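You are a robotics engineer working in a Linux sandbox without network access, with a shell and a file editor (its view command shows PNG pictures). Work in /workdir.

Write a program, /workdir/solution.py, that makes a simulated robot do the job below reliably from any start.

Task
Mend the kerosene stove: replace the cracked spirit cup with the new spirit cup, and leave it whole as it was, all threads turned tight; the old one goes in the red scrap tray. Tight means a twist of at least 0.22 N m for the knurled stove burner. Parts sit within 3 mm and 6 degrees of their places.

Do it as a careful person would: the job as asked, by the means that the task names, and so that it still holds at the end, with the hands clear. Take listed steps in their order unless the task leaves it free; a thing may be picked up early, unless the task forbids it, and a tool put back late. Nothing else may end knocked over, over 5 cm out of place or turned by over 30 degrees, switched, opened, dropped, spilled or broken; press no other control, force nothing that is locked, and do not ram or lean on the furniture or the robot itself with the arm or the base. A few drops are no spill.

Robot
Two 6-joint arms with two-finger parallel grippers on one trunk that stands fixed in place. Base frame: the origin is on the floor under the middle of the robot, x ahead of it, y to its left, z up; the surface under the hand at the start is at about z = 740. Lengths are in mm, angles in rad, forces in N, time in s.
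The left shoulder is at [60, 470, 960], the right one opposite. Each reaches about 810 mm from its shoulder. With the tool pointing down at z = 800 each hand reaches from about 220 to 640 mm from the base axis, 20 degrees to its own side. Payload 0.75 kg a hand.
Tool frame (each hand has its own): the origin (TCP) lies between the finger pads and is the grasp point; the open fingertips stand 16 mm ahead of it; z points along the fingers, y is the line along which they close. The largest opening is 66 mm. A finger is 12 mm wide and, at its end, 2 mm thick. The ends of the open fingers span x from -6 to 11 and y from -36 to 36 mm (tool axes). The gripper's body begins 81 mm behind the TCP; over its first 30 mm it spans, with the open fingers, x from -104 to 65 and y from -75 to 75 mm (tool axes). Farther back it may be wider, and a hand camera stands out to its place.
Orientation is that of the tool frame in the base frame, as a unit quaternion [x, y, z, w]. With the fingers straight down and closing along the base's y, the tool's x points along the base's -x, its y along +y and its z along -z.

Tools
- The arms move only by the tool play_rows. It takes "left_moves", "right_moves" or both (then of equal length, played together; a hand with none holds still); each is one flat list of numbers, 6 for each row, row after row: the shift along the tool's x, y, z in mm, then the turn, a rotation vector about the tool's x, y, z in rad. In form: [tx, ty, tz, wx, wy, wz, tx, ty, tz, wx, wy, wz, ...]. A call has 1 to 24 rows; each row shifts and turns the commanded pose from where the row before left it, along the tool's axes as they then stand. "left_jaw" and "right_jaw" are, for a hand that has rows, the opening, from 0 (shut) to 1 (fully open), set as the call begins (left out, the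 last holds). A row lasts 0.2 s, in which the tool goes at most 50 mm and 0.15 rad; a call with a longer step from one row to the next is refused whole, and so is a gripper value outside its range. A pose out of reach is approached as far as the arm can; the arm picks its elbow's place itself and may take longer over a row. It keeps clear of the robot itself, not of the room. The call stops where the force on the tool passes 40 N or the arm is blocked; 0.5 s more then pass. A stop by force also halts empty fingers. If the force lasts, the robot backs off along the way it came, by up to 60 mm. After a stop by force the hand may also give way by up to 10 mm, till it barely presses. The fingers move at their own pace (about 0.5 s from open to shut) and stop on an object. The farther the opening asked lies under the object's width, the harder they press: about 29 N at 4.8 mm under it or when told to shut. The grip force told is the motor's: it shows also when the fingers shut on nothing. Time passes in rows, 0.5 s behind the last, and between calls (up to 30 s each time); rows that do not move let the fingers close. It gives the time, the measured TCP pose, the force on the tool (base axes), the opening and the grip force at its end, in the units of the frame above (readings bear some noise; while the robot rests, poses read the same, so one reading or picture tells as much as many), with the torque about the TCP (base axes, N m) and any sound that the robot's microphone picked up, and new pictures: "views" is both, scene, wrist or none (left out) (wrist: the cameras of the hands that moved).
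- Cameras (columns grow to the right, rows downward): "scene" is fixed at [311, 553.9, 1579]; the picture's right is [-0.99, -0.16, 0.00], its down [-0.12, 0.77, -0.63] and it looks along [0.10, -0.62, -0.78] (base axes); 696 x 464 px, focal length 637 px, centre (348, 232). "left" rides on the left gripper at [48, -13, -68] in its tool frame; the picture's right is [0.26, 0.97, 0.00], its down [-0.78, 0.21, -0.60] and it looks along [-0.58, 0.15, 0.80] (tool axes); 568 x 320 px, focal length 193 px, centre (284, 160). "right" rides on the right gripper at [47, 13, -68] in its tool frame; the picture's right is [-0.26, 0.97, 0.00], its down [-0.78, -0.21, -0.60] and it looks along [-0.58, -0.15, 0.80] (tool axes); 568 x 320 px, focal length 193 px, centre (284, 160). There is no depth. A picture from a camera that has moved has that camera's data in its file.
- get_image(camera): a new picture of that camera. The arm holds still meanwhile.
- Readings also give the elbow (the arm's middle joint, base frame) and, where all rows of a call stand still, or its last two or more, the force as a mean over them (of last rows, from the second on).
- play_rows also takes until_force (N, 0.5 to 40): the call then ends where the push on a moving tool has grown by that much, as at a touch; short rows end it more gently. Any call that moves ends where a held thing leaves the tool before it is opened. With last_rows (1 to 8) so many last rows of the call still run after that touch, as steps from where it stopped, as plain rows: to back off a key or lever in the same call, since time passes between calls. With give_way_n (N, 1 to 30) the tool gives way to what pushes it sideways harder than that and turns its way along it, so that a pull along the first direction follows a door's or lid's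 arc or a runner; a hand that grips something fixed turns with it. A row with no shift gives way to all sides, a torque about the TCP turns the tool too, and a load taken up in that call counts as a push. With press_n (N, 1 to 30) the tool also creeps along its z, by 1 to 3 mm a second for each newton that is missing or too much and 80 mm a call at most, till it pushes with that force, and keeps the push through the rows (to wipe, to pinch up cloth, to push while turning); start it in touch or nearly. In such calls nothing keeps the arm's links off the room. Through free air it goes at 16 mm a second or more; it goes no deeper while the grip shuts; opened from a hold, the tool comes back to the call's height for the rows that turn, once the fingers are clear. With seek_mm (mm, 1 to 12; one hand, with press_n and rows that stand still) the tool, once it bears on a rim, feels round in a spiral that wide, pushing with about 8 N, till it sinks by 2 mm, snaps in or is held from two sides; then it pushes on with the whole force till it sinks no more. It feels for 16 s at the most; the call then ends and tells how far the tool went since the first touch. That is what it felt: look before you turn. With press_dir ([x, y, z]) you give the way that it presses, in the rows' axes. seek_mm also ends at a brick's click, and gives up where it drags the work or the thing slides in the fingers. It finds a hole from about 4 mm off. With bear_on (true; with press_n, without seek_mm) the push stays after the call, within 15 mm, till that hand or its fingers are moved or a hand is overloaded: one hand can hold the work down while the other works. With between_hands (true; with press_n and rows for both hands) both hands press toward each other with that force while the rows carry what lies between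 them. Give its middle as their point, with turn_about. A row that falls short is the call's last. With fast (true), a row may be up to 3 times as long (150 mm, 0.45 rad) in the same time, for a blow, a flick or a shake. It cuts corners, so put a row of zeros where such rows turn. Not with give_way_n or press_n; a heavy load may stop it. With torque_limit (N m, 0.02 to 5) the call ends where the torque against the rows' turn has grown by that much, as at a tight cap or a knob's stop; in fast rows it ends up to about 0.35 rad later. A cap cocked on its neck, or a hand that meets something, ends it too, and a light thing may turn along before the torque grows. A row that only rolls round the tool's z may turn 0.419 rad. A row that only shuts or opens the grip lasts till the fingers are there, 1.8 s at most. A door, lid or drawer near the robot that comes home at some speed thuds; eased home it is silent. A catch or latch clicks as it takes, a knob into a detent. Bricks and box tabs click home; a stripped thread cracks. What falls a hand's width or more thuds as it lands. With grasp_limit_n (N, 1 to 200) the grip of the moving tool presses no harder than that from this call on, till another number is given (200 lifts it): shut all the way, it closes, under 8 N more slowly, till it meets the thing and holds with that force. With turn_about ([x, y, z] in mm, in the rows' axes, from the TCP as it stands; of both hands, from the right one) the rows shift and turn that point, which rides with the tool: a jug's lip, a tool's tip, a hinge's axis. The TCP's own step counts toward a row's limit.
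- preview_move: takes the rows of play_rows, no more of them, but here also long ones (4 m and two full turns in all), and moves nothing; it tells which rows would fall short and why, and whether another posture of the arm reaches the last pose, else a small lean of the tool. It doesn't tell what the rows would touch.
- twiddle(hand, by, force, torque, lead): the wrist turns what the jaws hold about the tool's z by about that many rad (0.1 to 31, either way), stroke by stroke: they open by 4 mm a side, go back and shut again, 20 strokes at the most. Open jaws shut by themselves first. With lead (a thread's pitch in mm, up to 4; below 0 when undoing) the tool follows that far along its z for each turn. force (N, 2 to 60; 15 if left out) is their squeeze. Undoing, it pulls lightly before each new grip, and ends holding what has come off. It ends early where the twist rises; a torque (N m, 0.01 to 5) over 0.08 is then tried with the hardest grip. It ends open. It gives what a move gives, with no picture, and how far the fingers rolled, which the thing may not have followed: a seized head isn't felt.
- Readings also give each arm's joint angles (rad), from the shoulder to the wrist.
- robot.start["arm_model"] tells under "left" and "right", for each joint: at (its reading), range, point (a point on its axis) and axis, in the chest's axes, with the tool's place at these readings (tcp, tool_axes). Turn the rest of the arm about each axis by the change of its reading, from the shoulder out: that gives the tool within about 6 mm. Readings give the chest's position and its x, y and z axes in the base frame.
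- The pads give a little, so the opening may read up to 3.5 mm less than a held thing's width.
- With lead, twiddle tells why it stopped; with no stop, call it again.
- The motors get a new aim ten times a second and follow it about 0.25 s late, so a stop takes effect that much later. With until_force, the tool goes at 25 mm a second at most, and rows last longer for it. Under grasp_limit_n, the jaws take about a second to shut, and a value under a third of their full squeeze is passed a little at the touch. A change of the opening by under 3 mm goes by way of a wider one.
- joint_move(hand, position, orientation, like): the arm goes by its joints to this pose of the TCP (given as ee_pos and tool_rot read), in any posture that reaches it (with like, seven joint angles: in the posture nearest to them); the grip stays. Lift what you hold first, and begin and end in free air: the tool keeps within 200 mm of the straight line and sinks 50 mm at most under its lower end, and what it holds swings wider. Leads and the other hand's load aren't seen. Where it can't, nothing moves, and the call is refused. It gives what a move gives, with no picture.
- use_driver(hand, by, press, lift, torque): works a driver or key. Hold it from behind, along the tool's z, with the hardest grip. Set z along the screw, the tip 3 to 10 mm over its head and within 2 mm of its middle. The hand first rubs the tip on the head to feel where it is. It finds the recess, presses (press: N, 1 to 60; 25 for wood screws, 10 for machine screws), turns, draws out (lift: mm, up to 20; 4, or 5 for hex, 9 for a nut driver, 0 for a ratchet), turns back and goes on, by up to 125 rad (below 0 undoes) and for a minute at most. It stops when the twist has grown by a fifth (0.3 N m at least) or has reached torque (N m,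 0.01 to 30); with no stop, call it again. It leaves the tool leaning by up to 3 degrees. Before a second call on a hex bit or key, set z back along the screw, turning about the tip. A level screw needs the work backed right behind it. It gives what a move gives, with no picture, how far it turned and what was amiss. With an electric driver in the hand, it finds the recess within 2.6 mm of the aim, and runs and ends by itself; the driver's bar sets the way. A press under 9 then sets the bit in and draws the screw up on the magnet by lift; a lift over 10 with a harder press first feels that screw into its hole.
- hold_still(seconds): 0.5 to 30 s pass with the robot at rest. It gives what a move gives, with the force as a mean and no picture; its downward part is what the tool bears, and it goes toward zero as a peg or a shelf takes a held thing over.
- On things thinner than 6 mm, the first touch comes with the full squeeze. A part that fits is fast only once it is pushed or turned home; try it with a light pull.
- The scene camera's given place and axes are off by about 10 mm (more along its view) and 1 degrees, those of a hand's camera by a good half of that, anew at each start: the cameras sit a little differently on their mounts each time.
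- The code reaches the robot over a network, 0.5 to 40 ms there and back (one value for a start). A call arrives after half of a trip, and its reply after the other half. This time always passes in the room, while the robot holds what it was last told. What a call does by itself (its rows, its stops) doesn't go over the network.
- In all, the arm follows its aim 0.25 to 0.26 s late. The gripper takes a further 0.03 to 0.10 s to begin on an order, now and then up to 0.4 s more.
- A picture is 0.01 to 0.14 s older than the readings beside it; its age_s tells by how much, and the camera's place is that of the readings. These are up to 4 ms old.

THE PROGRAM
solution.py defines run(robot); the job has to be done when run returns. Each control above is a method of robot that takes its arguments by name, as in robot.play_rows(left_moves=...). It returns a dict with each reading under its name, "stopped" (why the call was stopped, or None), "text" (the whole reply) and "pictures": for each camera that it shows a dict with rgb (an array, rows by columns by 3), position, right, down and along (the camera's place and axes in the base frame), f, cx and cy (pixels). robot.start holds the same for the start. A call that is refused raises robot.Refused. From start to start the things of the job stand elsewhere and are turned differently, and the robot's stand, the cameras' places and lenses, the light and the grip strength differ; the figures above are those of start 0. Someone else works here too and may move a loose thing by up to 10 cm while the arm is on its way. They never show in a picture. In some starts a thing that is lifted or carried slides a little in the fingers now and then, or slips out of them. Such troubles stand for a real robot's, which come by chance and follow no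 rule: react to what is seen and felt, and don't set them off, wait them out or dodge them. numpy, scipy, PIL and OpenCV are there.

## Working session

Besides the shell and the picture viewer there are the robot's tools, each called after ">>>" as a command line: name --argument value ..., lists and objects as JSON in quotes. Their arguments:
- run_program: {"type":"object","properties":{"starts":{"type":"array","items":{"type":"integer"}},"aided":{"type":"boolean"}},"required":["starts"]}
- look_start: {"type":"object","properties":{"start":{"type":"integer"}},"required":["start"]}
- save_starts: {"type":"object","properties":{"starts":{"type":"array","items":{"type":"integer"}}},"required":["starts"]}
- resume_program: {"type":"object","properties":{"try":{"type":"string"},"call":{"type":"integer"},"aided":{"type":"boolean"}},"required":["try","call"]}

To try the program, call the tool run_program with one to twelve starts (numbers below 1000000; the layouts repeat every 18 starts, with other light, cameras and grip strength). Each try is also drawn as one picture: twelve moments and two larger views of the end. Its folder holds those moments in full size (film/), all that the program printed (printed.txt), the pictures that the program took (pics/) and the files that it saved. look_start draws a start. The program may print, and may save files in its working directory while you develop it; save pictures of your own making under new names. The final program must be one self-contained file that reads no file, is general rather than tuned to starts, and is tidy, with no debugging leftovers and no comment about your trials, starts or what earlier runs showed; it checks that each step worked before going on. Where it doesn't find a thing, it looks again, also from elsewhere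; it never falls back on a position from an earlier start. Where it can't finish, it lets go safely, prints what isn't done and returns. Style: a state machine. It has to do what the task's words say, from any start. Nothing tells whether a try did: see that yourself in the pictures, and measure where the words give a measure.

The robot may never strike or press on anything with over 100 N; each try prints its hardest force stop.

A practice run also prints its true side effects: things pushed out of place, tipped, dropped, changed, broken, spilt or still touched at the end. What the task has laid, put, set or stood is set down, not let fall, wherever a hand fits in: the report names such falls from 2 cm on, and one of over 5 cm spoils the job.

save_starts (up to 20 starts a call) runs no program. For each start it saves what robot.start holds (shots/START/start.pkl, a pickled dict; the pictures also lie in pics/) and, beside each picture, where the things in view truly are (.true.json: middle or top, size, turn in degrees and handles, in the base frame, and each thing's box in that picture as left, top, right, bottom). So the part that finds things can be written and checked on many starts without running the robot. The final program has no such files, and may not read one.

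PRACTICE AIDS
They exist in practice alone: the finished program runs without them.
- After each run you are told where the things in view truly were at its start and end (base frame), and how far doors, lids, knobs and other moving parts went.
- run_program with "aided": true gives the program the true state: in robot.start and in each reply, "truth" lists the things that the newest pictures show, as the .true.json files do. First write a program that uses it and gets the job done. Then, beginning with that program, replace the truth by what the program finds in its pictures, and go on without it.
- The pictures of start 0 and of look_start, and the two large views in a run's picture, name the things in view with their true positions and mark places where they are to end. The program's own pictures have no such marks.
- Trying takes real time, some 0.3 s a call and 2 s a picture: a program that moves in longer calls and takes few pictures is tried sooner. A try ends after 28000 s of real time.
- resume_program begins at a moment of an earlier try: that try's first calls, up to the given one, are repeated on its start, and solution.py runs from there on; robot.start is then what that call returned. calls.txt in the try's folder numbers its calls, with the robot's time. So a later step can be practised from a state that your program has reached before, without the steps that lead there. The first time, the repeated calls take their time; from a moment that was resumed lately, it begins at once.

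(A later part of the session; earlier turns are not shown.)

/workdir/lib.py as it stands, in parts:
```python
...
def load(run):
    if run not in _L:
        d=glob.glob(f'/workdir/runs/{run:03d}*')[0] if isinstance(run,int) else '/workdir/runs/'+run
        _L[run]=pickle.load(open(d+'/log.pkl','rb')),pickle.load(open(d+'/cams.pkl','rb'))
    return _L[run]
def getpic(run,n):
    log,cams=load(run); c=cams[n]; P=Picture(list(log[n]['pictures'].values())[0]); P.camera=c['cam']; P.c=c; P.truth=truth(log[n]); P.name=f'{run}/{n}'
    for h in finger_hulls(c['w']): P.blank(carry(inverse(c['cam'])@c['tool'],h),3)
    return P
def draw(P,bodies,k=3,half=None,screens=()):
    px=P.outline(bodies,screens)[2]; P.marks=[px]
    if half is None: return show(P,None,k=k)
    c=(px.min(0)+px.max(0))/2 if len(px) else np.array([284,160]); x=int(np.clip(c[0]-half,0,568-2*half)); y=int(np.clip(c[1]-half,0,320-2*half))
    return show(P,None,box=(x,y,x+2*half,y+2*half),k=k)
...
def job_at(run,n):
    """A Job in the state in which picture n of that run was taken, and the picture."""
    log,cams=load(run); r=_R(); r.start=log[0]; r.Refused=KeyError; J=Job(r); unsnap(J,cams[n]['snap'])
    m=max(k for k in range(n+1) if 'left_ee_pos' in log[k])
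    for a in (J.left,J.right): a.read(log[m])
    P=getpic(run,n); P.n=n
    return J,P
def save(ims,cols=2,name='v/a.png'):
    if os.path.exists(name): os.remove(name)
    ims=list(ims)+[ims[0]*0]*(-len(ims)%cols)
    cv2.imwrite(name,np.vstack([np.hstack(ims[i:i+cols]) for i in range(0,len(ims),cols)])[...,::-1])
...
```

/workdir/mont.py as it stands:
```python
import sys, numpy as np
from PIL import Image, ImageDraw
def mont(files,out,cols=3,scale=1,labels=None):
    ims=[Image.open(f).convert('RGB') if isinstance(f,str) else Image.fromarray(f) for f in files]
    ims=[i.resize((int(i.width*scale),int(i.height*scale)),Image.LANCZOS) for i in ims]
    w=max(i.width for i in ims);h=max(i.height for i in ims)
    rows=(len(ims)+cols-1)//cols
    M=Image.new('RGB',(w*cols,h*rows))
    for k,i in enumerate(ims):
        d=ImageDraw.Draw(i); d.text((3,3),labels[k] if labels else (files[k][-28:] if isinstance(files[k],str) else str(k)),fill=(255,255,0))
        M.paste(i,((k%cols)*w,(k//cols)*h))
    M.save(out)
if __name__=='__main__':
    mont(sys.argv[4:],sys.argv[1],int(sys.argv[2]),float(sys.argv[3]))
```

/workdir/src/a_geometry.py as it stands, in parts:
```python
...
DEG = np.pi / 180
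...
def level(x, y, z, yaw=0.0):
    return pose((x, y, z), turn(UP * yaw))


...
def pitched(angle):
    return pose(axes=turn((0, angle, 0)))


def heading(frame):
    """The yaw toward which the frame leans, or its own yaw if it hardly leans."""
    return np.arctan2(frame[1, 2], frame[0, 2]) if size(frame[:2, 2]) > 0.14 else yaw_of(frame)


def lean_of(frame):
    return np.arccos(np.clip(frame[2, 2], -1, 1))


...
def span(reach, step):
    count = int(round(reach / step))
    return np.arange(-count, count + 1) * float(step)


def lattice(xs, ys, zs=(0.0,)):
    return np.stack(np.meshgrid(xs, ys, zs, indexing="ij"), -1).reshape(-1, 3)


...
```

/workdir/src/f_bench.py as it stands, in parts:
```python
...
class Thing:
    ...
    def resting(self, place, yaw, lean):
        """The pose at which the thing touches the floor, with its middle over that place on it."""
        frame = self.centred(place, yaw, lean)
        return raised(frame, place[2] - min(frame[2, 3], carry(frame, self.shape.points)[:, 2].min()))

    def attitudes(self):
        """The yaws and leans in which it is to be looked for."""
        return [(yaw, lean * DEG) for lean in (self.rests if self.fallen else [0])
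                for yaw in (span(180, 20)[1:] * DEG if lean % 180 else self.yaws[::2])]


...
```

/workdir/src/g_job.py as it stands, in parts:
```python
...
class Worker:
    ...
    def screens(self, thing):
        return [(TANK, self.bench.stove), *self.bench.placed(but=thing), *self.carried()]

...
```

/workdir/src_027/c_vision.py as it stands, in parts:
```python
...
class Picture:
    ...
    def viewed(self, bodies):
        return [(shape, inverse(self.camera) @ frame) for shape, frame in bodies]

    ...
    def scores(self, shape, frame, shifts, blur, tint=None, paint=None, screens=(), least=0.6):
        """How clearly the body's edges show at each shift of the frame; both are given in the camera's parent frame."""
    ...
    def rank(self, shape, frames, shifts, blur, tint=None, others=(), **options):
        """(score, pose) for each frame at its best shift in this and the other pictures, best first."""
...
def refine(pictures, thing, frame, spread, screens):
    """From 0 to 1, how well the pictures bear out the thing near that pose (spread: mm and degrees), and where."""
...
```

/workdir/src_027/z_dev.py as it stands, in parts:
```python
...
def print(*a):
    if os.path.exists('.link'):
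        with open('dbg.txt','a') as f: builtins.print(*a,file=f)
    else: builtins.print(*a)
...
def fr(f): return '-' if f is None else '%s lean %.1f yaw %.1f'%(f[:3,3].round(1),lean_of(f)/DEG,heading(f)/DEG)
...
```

```bash
cd /workdir && cat > t22.py <<'EOF'
from lib import *
run='034_start325'; log,cams=load(run); ns=sorted(cams)
for n0 in (251,276):
    i=ns.index(n0); J,P=job_at(run,n0); Ps=[getpic(run,n) for n in ns[i:i+3]]; b=J.bench.burner
    f=level(329.9,322.1,767.7,-110.4*DEG)@pitched(90*DEG); sc=J.screens(b)
    q,g=refine(Ps,b,f,(3,3,1,2,2,10),sc); print(n0,q,fr(g),[round(refine([p],b,f,(3,3,1,2,2,10),sc)[0],2) for p in Ps])
    for p in Ps: print('  single',fr(refine([p],b,f,(3,3,1,2,2,10),sc)[1]),p.scores(b.shape,g,np.zeros((1,3)),2,paint=b.paint,least=.5),p.scores(b.shape,g,np.zeros((1,3)),1,paint=b.paint,least=.5))
    floor=J.bench.floor(b); frames=[b.resting(floor,*a) for a in b.attitudes()]
    for blur in (2,1):
      for k,(s,h) in enumerate(Ps[0].rank(b.shape,frames,lattice(span(20,2),span(20,2)),blur,others=Ps[1:],paint=b.paint,least=.5)):
        if k<4 or abs(lean_of(h)/DEG-90)<3 and abs(heading(h)/DEG+110)<25: print(blur,k,'%.2f'%s,fr(h),'%.2f'%refine(Ps,b,h,(3,3,1,2,2,10),sc)[0])
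save([draw(p,p.viewed([(b.shape,g)]),k=5,half=40) for p in Ps],3)
EOF
python3 t22.py
```

```text
251 0.5964912280701754 [330.7 322.8 769.6] lean 91.3 yaw -109.5 [np.float64(0.66), np.float64(0.52), np.float64(0.62)]
  single [330.9 322.  768.2] lean 90.7 yaw -110.0 [0.49] [0.49]
  single [331.5 323.4 767.9] lean 91.9 yaw -108.6 [0.27] [0.32]
  single [330.5 323.6 767.6] lean 91.1 yaw -109.7 [0.32] [0.41]
2 0 1.23 [321.2 294.8 796.2] lean 180.0 yaw -0.0 0.34
2 1 1.16 [320.  314.8 785. ] lean 129.0 yaw -80.0 0.35
2 2 1.15 [301.9 303.  785. ] lean 129.0 yaw -20.0 0.31
2 3 1.15 [303.6 306.8 767.7] lean 90.0 yaw 0.0 0.28
2 32 0.86 [333.  321.2 767.7] lean 90.0 yaw -120.0 0.60
2 34 0.84 [327.3 322.  767.7] lean 90.0 yaw -100.0 0.59
1 0 1.03 [321.2 294.8 796.2] lean 180.0 yaw -0.0 0.34
1 1 1.02 [320.  314.8 785. ] lean 129.0 yaw -80.0 0.35
1 2 1.01 [324.4 316.8 785. ] lean 129.0 yaw -100.0 0.34
1 3 0.99 [301.9 303.  785. ] lean 129.0 yaw -20.0 0.31
1 25 0.83 [327.3 322.  767.7] lean 90.0 yaw -100.0 0.59
1 31 0.78 [335.  321.2 767.7] lean 90.0 yaw -120.0 0.60
276 0.6062378167641326 [330.8 322.7 769.4] lean 91.1 yaw -109.6 [np.float64(0.68), np.float64(0.53), np.float64(0.59)]
  single [331.3 322.  768.2] lean 90.5 yaw -109.8 [0.48] [0.51]
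  single [331.5 323.1 767.9] lean 91.7 yaw -109.3 [0.25] [0.33]
  single [330.6 323.5 767.6] lean 91.1 yaw -109.9 [0.32] [0.38]
2 0 1.21 [321.6 295.9 796.2] lean 180.0 yaw -0.0 0.33
2 1 1.15 [302.4 302.2 785. ] lean 129.0 yaw -20.0 0.30
2 2 1.15 [318.5 314.  785. ] lean 129.0 yaw -80.0 0.39
2 3 1.15 [304.  305.9 767.7] lean 90.0 yaw 0.0 0.30
2 33 0.84 [327.7 323.2 767.7] lean 90.0 yaw -100.0 0.61
2 35 0.82 [333.4 322.4 767.7] lean 90.0 yaw -120.0 0.59
1 0 1.01 [302.4 302.2 785. ] lean 129.0 yaw -20.0 0.30
1 1 1.01 [318.5 316.  785. ] lean 129.0 yaw -80.0 0.28
1 2 1.01 [301.3 295.9 785. ] lean 129.0 yaw 0.0 0.31
1 3 1.00 [324.8 316.  785. ] lean 129.0 yaw -100.0 0.32
1 22 0.84 [327.7 323.2 767.7] lean 90.0 yaw -100.0 0.61
1 31 0.78 [337.4 318.4 767.7] lean 90.0 yaw -120.0 0.35
```

View /workdir/v/a.png

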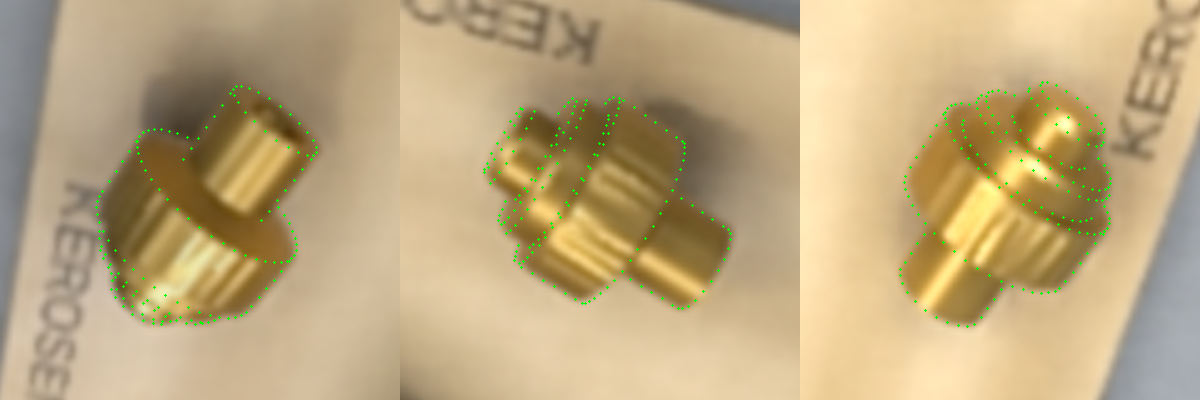

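```bash
cd /workdir && ls && wc -l src/*.py && cat h325.py && cat mk.py && cat final.py
```

```text
Cs.pkl
base.py
brief.py
cal.pkl
cal2.pkl
cal3.pkl
caps.py
drop.py
drops.py
e.py
e1.py
e10.py
e11.py
e12.py
e13.py
e14.py
e15.py
e16.py
e17.py
e18.py
e19.py
e2.py
e20.py
e21.py
e22.py
e23.py
e24.py
e25.py
e26.py
e3.py
e4.py
e5.py
e6.py
e7.py
e8.py
e9.py
ed.py
ex.py
final.py
gmap.py
gmap2.py
go.py
h303.py
h325.py
hstop.py
kin.py
last.py
last.sh
lib.py
mk.py
mont.py
pics
runs
s1.py
s2.py
s3.py
s4.py
s5.py
sheet.py
shots
slips.py
solution.py
solution_028.py
solution_031.py
src
src_021
src_024
src_027
start0
sum.sh
t1.py
t10.py
t11.py
t12.py
t13.py
t14.py
t15.py
t16.py
t17.py
t18.py
t19.py
t2.py
t20.py
t21.py
t22.py
t23.py
t24.py
t25.py
t3.py
t4.py
t5.py
t6.py
t7.py
t8.py
t9.py
unused.py
v
vis0.py
vis1.py
  200 src/a_geometry.py
  111 src/b_models.py
  222 src/c_vision.py
  250 src/d_arm.py
  172 src/e_survey.py
  327 src/f_bench.py
  518 src/g_job.py
  100 src/z_dev.py
 1900 total
MOST_TROUBLES=1
_uns=unsnap
def unsnap(J,s):
    _uns(J,s)
    for a in (J.left,J.right): a.droop=DROOP.copy(); a.command=a.angles-DROOP
    J.part=J.bench.burner; J.part.fallen=True; J.troubles=0
    J.bench.mended[2].frame=pose((1,-13,0))@J.bench.mended[2].frame
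    J.survey.values[37:39]+=(-4,1); J.survey.doubt_stove(1,.01)
    return J.locate
import sys,glob,base64,pickle
s=''.join(open(f).read() for f in sorted(glob.glob('src/*.py')))
for f in sys.argv[1:]:
    if ':' in f:
        r,n=f.split(':'); st=pickle.load(open(f'runs/{r}/states.pkl','rb'))[int(n)]
        s+="CALL=%s\nSTATE=pickle.loads(__import__('base64').b64decode(%r))\n"%(n,base64.b64encode(pickle.dumps(st)))
    else: s+=open(f).read()
open('solution.py','w').write(s)
import glob
open('solution.py','w').write('\n\n\n'.join(open(f).read().strip('\n') for f in sorted(glob.glob('src/[a-g]_*.py')))+'\n')
```

```bash
cd /workdir && cat src/g_job.py
```

```text
# ---------------------------------------------------------------- skills

SURE, CLEAR, LIKELY = 0.55, 0.47, 0.38
STROKE = 336 * DEG
PRESS = 15.0
TWIST_AIM, TWIST_TIGHT = 0.36, 0.28


class Worker:
    """The arms' skills. One arm works at a time; held is the pose of its part in the tool frame, or None."""

    def __init__(self, robot):
        self.robot, self.bench = robot, Bench()
        self.survey = self.bench.survey
        self.left, self.right = (Arm(robot, side, self.survey.errors(side)) for side in ("left", "right"))
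        self.arm, self.part, self.held = self.left, None, None
        self.right_enrolled, self.idle_twists = False, []
        self.troubles, self.setbacks = 0, 0

    def travel(self, goal, stay_up=False, opening=FULLY_OPEN):
        """Goes up, across and down to the pose; an empty hand takes that opening once it is up."""
        load = [] if self.held is None else carry(self.held, self.part.shape.points)
        up, over = self.bench.crossing(self.arm, goal, load)
        if up[2, 3] > self.arm.tool[2, 3] + 3:
            self.arm.move(up, step=20, rest=0)
        while stay_up and self.bench.room(self.arm, self.arm.drawn_in(goal)) < 20:
            goal = raised(goal, 10)
        jaw = opening if self.held is None else None
        if over[2, 3] > goal[2, 3] + 3:
            self.arm.move(over, rest=0, jaw=jaw)
        self.arm.move(goal, step=22, jaw=jaw)

    def use(self, arm):
        """Sends the other arm home; the right arm finds its bearings when it is first needed."""
        if arm is not self.arm:
            self.travel(self.arm.home)
            self.arm = arm
        x, y = self.bench.stove[:2, 3]
        for back, aside, yaw in [(40, 190, 30), (80, 230, -15), (0, 150, 0), (60, 260, 50)]:
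            if arm is self.left or self.right_enrolled:
                return
            self.travel(pointing_down(x - back, y - aside, 1020, yaw * DEG))
            picture = arm.snapshot()
            self.right_enrolled = (self.survey.learn_mount(arm, picture)
                                   and self.survey.enrol(arm, picture, self.bench.placed()))
        if not self.right_enrolled:
            raise Trouble("the right hand's camera doesn't find the board")

    def holding(self):
        return self.held is not None and self.part.fills(self.arm.width)

    def carried(self):
        return [] if self.held is None else [(self.part.shape, self.arm.tool @ self.held)]

    def screens(self, thing):
        return [(TANK, self.bench.stove), *self.bench.placed(but=thing), *self.carried()]

    def see_stove(self, picture):
        """Brings the stove's place up to date, from higher up if it is not where it was; tells how far it has moved."""
        before, riders = self.bench.stove, [(part.shape, part.seat) for part in self.bench.stack]
        seen = self.survey.follow_stove(self.arm, picture, riders, self.carried())
        for back, yaw in () if seen else ((0, -30), (60, 30), (-30, -100)):
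            self.travel(pointing_down(before[0, 3] - back, before[1, 3], 1020, yaw * DEG))
            seen = self.survey.follow_stove(self.arm, self.arm.look(), riders, self.carried(), wide=True)
            if seen:
                return np.inf
        if not seen:
            raise Trouble("the stove is not to be seen")
        return size(gap(self.bench.stove, before)[:2])

    def see_held(self, picture):
        """Measures how the part sits in the fingers."""
        part, camera, picture.camera = self.part, picture.camera, self.arm.mount()
        grips = [pose(PAD) @ pitched(tilt) @ pose(-PAD) @ self.held for tilt in span(56, 4) * DEG]
        quality, held = picture.find(part, grips, lattice(span(10, 1), [0], span(12, 1)), (2, 0.4, 2, 0.6, 2.5, 1),
                                     expected=self.held, tries=12)
        picture.camera = camera
        if quality < CLEAR:
            raise Trouble(f"the {part.name} is not to be seen in the hand")
        self.held = held

    def see_on_stove(self, picture, part):
        """Looks for the part at and round its seat, also askew; tells whether it is there."""
        seat = self.bench.seat(part) @ level(0, 0, 0, yaw_of(part.frame) - yaw_of(self.bench.stove))
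        frames = [seat @ level(0, 0, z, yaw) for yaw in part.yaws for z in np.arange(0, part.entry + 2, 2)]
        quality, frame = picture.find(part, frames, lattice(span(3, 0.5), span(3, 0.5)), (0.7, 0.7, 2, 1.5, 1.5, 3),
                                      self.bench.placed(but=part), expected=seat)
        if quality >= CLEAR:
            self.bench.note_on_stove(part, frame)
        return quality >= CLEAR

    def spot(self, picture, thing, from_afar=False):
        """Looks for a loose thing, first where it was and then all over the board; tells whether it is seen."""
        spread, screens, quality = (3, 3, 0.3, 1, 1, 8), self.screens(thing), 0
        least = LIKELY if from_afar else CLEAR
        if thing.frame is not None:
            last = self.bench.at_rest(thing)
            frames = [pose(shift) @ last for shift in lattice(span(10, 5), span(10, 5))]
            quality, frame = picture.find(thing, frames, lattice(span(2, 1), span(2, 1)), spread, screens, last)
        if thing is self.bench.tray or quality < 0.8 and (from_afar or not thing.fallen):
            view = picture.without(screens) if thing.fallen else picture
            better, elsewhere = view.scan(thing, self.bench.board, spread, screens)
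            if better > max(quality + 0.05, LIKELY if from_afar else SURE):
                farthest = np.inf if from_afar else 2 * thing.radius
                if quality < least or 8 < thing.distance(elsewhere, frame) < farthest:
                    quality, frame = better, elsewhere
        if quality >= least:
            thing.frame = frame
        return quality >= least

    def look_at(self, point, height, yaw, slope=0.3):
        self.travel(pointing_down(*point + UP * height, yaw * DEG) @ pose((slope * height - 28, 0, 0)), stay_up=True)
        return self.arm.look()

    def examine(self, part, frames, heights, spread):
        """Looks at a fallen part from three sides; gives the pose near one of the frames that fits best, or None."""
        middle = carry(frames[0], UP * part.height / 2)
        picture, *others = [self.look_at(middle, 100, yaw, 0.55) for yaw in (-90, 0, 90)]
        shifts = lattice(span(20, 2), span(20, 2), heights)
        quality, frame = picture.find(part, frames, shifts, spread, self.screens(part), frames[0], 16, others)
        return frame if quality >= SURE else None

    def search(self, thing):
        """Looks for a loose thing from one viewpoint after another, and from close by at whatever resembles it."""
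        self.use(self.arm)
        board = self.bench.board
        near = carry(board, (-60, -150, 0)) if thing.frame is None else floor_under(thing.middle, board)
        points = carry(board, lattice([-80, 70], [-270, -110, 110, 270]))
        for number, point in enumerate([near, *sorted(points, key=lambda point: size(point - near))]):
            yaw = (0, -60, 60)[(number + self.troubles) % 3]
            if not self.spot(self.look_at(point, 250, yaw), thing, from_afar=True):
                continue
            if thing.fallen:
                floor = self.bench.floor(thing)
                frames = [thing.resting(floor, *attitude) for attitude in thing.attitudes()]
                thing.frame = self.examine(thing, frames, [0], (3, 3, 1, 2, 2, 10))
                if thing.frame is not None:
                    return
            elif self.spot(self.look_at(thing.frame[:3, 3], 120, yaw), thing):
                return
        thing.fallen = thing is not self.bench.tray
        raise Trouble(f"the {thing.name} is not to be seen")

    def reach_round(self, tool):
        """Brings the open fingers round the part."""
        behind = self.part.backed_off(tool, 5)
        self.arm.settle(behind, tolerance=1.3, height_tolerance=3, step=12, jaw=self.part.opening)
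        self.arm.settle(tool, step=5)

    def close(self):
        self.arm.jaws(0)
        if not self.part.fills(self.arm.width):
            raise Trouble(f"the fingers have missed the {self.part.name}")

    def lift(self, height):
        """Takes the gripped part straight up."""
        self.held = inverse(self.arm.tool) @ self.part.frame
        self.bench.lifted, self.setbacks = self.part, 0
        self.part.fallen = slant(self.held) > 10 and self.part.fallen
        self.arm.move(raised(self.arm.tool, height), step=4)
        if not self.holding():
            raise Trouble(f"the {self.part.name} has slipped")

    def let_go(self):
        """Opens the fingers and draws them back; if their backs meet something, they close a little first."""
        if self.held is not None:
            self.part.frame, self.held, self.bench.lifted = self.arm.tool @ self.held, None, None
        self.arm.relax()
        self.arm.jaws(self.part.opening)
        if self.arm.width < self.part.opening - 1:
            self.arm.jaws(self.arm.width - 3.2)
        self.arm.move(self.part.backed_off(self.arm.tool, 25), step=8)

    def stroke(self, angle, **options):
        """Takes a new grip on the burner and turns it anticlockwise, bearing down so that the tank stays put."""
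        arm, seat = self.arm, self.bench.seat(self.part)
        arm.relax()
        arm.jaws(self.part.opening)
        arm.roll(-np.sign(angle) * STROKE / 2 - arm.angles[5])
        self.idle_twists.append(abs(arm.twist))
        arm.settle(raised(seat, 3) @ self.part.grip(yaw_of(inverse(seat) @ arm.tool)), 1.1, 2.5, step=8)
        self.close()
        arm.bear_down(PRESS)
        return arm.roll(angle, rate=abs(angle) / 21.5, **options)

    def tighten(self):
        """Turns the gripped burner on in small steps; gives the twist, less friction, that it has borne twice."""
        twists = [0.0, 0.0]
        for step in range(16):
            self.arm.bear_down(PRESS + 3)
            self.arm.roll(-1.3 * DEG)
            twists = sorted([*twists, self.arm.twist - np.mean(self.idle_twists)])
            if twists[-2] >= TWIST_AIM or (step > 3 and twists[-1] < 0.1):
                break
        return twists[-2]

    def over_stove(self):
        """Takes the empty hand over the part's seat and gives a picture from there."""
        for _ in range(3):
            self.travel(raised(self.bench.seat(self.part) @ self.part.grip(), self.part.height - self.part.tips + 30))
            picture = self.arm.look()
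            if self.see_stove(picture) < 12:
                return picture
        raise Trouble("the stove doesn't stay in place")


# ---------------------------------------------------------------- states

MOST_STEPS, MOST_TROUBLES = 220, 16


class Job(Worker):
    """The state machine. Each method is a state and returns the next one."""

    def survey_bench(self):
        """Finds stove and board, from one viewpoint after another."""
        self.survey.forget()
        self.right.move(self.right.home)
        for x, y, yaw in ((330, 150, 0), (400, 50, 30), (400, 280, -30), (300, 0, 0)):
            picture = self.left.snapshot()
            self.survey.learn_mount(self.left, picture)
            ring = self.survey.spot_ring(picture)
            if ring is not None:
                self.left.move(pointing_down(ring[0, 3] - 20, ring[1, 3], 1010, yaw * DEG))
                if self.survey.register(self.left, self.left.look(), ring):
                    return self.look_round
            self.left.move(pointing_down(x, y, 1100, yaw * DEG))
        raise Trouble("the stove is not to be found")

    def look_round(self):
        """Checks and sharpens the survey with views from other sides."""
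        bench, views = self.bench, 0
        for x, y, z, yaw in ((-60, 170, 990, -70), (-30, 0, 990, 60), (-40, -60, 990, -10), (0, 0, 980, -90)):
            self.left.move(bench.stove @ pointing_down(x, y, z - BOARD_Z, yaw * DEG))
            picture = self.left.snapshot()
            self.survey.learn_mount(self.left, picture)
            views += self.survey.learn(self.left, picture, ["grate", "stove", "board"], reaches=(8, 6, 4, 3, 2, 2))
            if views == 3:
                break
        if views < 2:
            raise Trouble("other views don't bear out the stove's place")
        self.survey.anchor_board()
        for part in bench.stack:
            part.frame = bench.seat(part)
        bench.grate.frame = self.survey.place("grate")
        return self.choose

    def choose(self):
        """Picks the next step from what is on the stove and in the tray."""
        bench = self.bench
        for thing in (bench.tray, bench.new_cup):
            if thing.frame is None:
                self.search(thing)
        if bench.stack:
            self.part = bench.stack[-1]
            if bench.shaken:
                bench.shaken = False
                return self.locate
            if bench.stack != bench.mended[:len(bench.stack)] or not self.part.seated:
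                return self.unscrew if self.part is bench.burner and bench.thread != "free" else self.take_off
            if self.part is bench.burner and bench.thread != "tight":
                return self.screw_in
        if not bench.in_tray(bench.old_cup):
            self.part = bench.old_cup
        elif len(bench.stack) < len(bench.mended):
            self.part = bench.mended[len(bench.stack)]
        else:
            return self.inspect
        return self.pick_up

    def unscrew(self):
        """Turns the burner off its thread and sees that it has risen."""
        self.use(self.left)
        self.over_stove()
        self.reach_round(raised(self.bench.seat(self.part), 3) @ self.part.grip())
        self.bench.thread = "loose"
        easy_strokes = 0
        for _ in range(6):
            if easy_strokes < 4:
                self.stroke(STROKE)
                easy_strokes += abs(self.arm.twist) < TWIST_TIGHT
        self.let_go()
        if not self.see_on_stove(self.over_stove(), self.part) or self.bench.misfit(self.part)[1] < 3.5:
            raise Trouble("the burner has not risen off its thread")
        self.bench.thread = "free"
        return self.take_off

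    def take_off(self):
        """Lifts the topmost part off the stove."""
        part, bench = self.part, self.bench
        self.use(self.left)
        if not self.see_on_stove(self.over_stove(), part):
            raise Trouble(f"the {part.name} is not to be seen on the stove")
        yaw = yaw_of(bench.stove) + wrapped(yaw_of(part.frame) - yaw_of(bench.stove), 60 * DEG) * (part is bench.grate)
        tool = part.grasp(part.frame, yaw + WORK_YAW, 0)
        if lean_of(part.frame) > ASKEW:
            tool = bench.grasp_pose(self.left, part, part.frame, 28)
            if tool is None:
                raise Trouble(f"no hand gets at the {part.name}")
            self.travel(part.backed_off(tool, 20))
        self.reach_round(tool)
        self.close()
        bench.stack.remove(part)
        self.lift(part.clear + 8)
        return self.deliver

    def pick_up(self):
        """Picks up a loose part, after a fresh look at it."""
        part, bench = self.part, self.bench
        arm, tool = bench.taker(part, self.left, self.right)
        if arm is None:
            return self.draw_out
        self.use(arm)
        self.travel(part.backed_off(tool, 35))
        before = part.frame
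        if not self.spot(arm.look(), part):
            self.search(part)
            return self.pick_up
        if size(gap(part.frame, before)[:3]) + 50 * size((part.frame - before)[:3, 2]) > 10:
            return self.pick_up
        frame, tilt = pose(part.frame[:3, 3], bench.at_rest(part)[:3, :3]), np.arcsin(tool[2, 0])
        self.reach_round(part.grasp(frame, yaw_of(tool) + wrapped(heading(frame) - heading(before), 60 * DEG), tilt))
        self.close()
        self.lift(12)
        return self.deliver

    def draw_out(self):
        """Slides a part round which the open hand has no room into the open, with the shut fingertips."""
        part, before = self.part, self.part.frame
        arm, tool, way = self.bench.drag(part, self.left, self.right)
        self.use(arm)
        self.travel(raised(tool, 20), opening=0)
        arm.settle(raised(tool, 6), tolerance=1.5, height_tolerance=3, step=5)
        arm.sink(tool[2, 3] - DRAG_DEPTH)
        arm.move(pose(way - 2 * UP) @ arm.tool, step=4, free=False)
        part.frame = pose(0.7 * way) @ before
        arm.move(raised(arm.tool, DRAG_DEPTH + 30), step=8)
        self.search(part)
        if part.distance(part.frame, before) < 10:
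            raise Trouble(f"the {part.name} has not come along")
        return self.pick_up

    def deliver(self):
        """Decides where the held part goes."""
        bench = self.bench
        if self.part is bench.old_cup:
            return self.scrap
        due = bench.stack + [self.part] == bench.mended[:len(bench.stack) + 1]
        return self.fit if due and bench.can_fit(self.arm, self.part, self.held) else self.put_aside

    def put_aside(self):
        """Sets the held part down on a free spot of the board and sees where it stands."""
        part, bench, arm = self.part, self.bench, self.arm
        taker = bench.scrapper(self.left, self.right) if part is bench.old_cup else self.left
        target = bench.free_spot(arm, part, self.held, taker)
        if target is None:
            raise Trouble(f"there is no room for the {part.name}")
        self.travel(raised(target @ inverse(self.held), 22))
        self.see_held(arm.look())
        if arm.touch_down(target @ inverse(self.held)) > 7:
            raise Trouble(f"something lies under the {part.name}")
        self.let_go()
        if not self.spot(arm.look(), part):
            self.search(part)
        return self.choose

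    def scrap(self):
        """Sets the cracked cup down in the tray, after a fresh look at the tray."""
        bench, arm = self.bench, self.arm
        tool, scrapper = bench.tray_pose(arm, self.held), bench.scrapper(self.left, self.right)
        if tool is None or arm is not scrapper and bench.free_spot(arm, self.part, self.held, scrapper) is not None:
            return self.put_aside
        self.travel(raised(tool, 70))
        before, picture = bench.tray.frame, arm.look()
        self.see_held(picture)
        if not self.spot(picture, bench.tray):
            self.search(bench.tray)
            return self.scrap
        tool = bench.tray_pose(arm, self.held)
        if tool is None or size(gap(bench.tray.frame, before)[:2]) > 12:
            return self.scrap
        self.travel(raised(tool, 8))
        if arm.touch_down(tool) > 10:
            raise Trouble("the cracked cup doesn't get down into the tray")
        self.let_go()
        if not self.spot(arm.look(), self.part):
            self.search(self.part)
        return self.choose

    def fit(self):
        """Lowers the held part onto its seat."""
        part, bench, arm = self.part, self.bench, self.arm
        self.travel(raised(bench.fitting_pose(part, self.held), part.clear + 16))
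        picture = arm.look()
        self.see_held(picture)
        if self.see_stove(picture) > 12 or not bench.can_fit(arm, part, self.held):
            return self.deliver
        tool = bench.fitting_pose(part, self.held)
        arm.settle(raised(tool, part.entry + 3), tolerance=0.55, step=5)
        arm.sink(tool[2, 3] + part.entry - 4.5)
        caught = arm.tool[2, 3] > tool[2, 3] + part.entry - 3
        if caught or arm.touch_down(tool) > (8 if part is bench.burner else 2.5):
            raise Trouble(f"the {part.name} doesn't go down on its seat")
        self.let_go()
        return self.locate

    def screw_in(self):
        """Turns the burner down its thread till the measured twist is enough."""
        part, bench = self.part, self.bench
        self.over_stove()
        self.reach_round(raised(bench.seat(part), 3) @ part.grip())
        bench.thread = "loose"
        tight = {}
        for number, angle in enumerate([STROKE] * 3 + [STROKE / 3] * 8):
            twist = self.tighten() if self.stroke(-angle, torque_limit=0.12) else 0.0
            if twist >= TWIST_TIGHT:
                tight[number] = twist
            if twist >= TWIST_AIM or len(tight) == 2:
                break
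        if not tight:
            raise Trouble("the burner is not tight yet")
        self.let_go()
        if not self.see_on_stove(self.over_stove(), part):
            raise Trouble("the burner is not to be seen on the stove")
        if min(tight) < 2 and bench.misfit(part)[1] > 2.5:
            print("The burner has caught before the end of its thread.")
            return self.unscrew
        print(f"The burner is tight with {max(tight.values()):.2f} N m.")
        bench.thread = "tight"
        return self.choose

    def recover(self):
        """After trouble: a part that is still held is drawn back, else the hand is freed."""
        arm, part = self.arm, self.part
        if part is None:
            return self.survey_bench if self.bench.grate.frame is None else self.choose
        if self.holding():
            self.setbacks += 1
            if self.setbacks >= 6:
                return self.set_down
            arm.move(raised(arm.tool, part.clear + 10), step=5)
            return self.deliver if self.setbacks < 4 else self.unload
        part.fallen |= self.held is not None
        self.let_go()
        return self.locate

    def unload(self):
        """Takes the held part over a free spot, when nothing else has worked with this grip on it."""
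        target = self.bench.free_spot(self.arm, self.part, self.held, self.arm)
        if target is not None:
            self.travel(raised(target @ inverse(self.held), 20))
        return self.set_down

    def set_down(self):
        """Lowers the held part by feel till something bears it, and lets go."""
        tool = self.arm.tool
        for z in np.arange(tool[2, 3], TABLE_Z, -15):
            if self.arm.touch_down(at_height(tool, z)) > -6:
                break
        self.let_go()
        self.part.fallen = True
        return self.locate

    def locate(self):
        """Finds out where the part that the hand has left has come to rest."""
        part, bench = self.part, self.bench
        below = [other for other in bench.stack if other is not part]
        if part.frame is None or size(gap(bench.stove, part.frame)[:2]) < 75:
            part.frame = bench.seat(part) if part.frame is None else part.frame
            bench.stack, part.seated = below + [part], True
            self.use(self.left)
            if self.see_on_stove(self.over_stove(), part) and part.seated and not part.fallen:
                return self.choose
            frame = self.examine(part, bench.askew_poses(part), np.arange(0, 30, 4), (3, 3, 4, 8, 8, 8))
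            part.fallen = True
            if frame is not None:
                bench.note_on_stove(part, frame)
                return self.choose
            part.frame, bench.shaken = bench.stove, bool(below)
        bench.stack = below
        part.frame = bench.at_rest(part)
        self.search(part)
        return self.choose

    def inspect(self):
        """A last look into the tray."""
        self.part = self.bench.old_cup
        self.search(self.bench.tray)
        self.search(self.part)
        return None if self.bench.in_tray(self.part) else self.choose

    def withdraw(self):
        """Takes the hand clear."""
        if self.part is not None and self.arm.width < self.part.opening - 2:
            self.let_go()
        self.travel(self.arm.home)

    def step(self, state):
        """Runs one state and gives the next one."""
        try:
            return state()
        except (Trouble, self.robot.Refused, ValueError) as trouble:
            print(f"Trouble in {state.__name__}: {trouble}")
            self.troubles += 1
            return self.recover


def run(robot):
    job = Job(robot)
    state, steps = job.survey_bench, 0
    while state is not None and steps < MOST_STEPS and job.troubles < MOST_TROUBLES:
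        state, steps = job.step(state), steps + 1
    for state in [job.unload, job.set_down] * job.holding() + [job.withdraw]:
        job.step(state)
    lacks = job.bench.undone()
    print(f"Not done: {'; '.join(lacks)}." if lacks else "The stove is mended and the cracked cup lies in the tray.")
```

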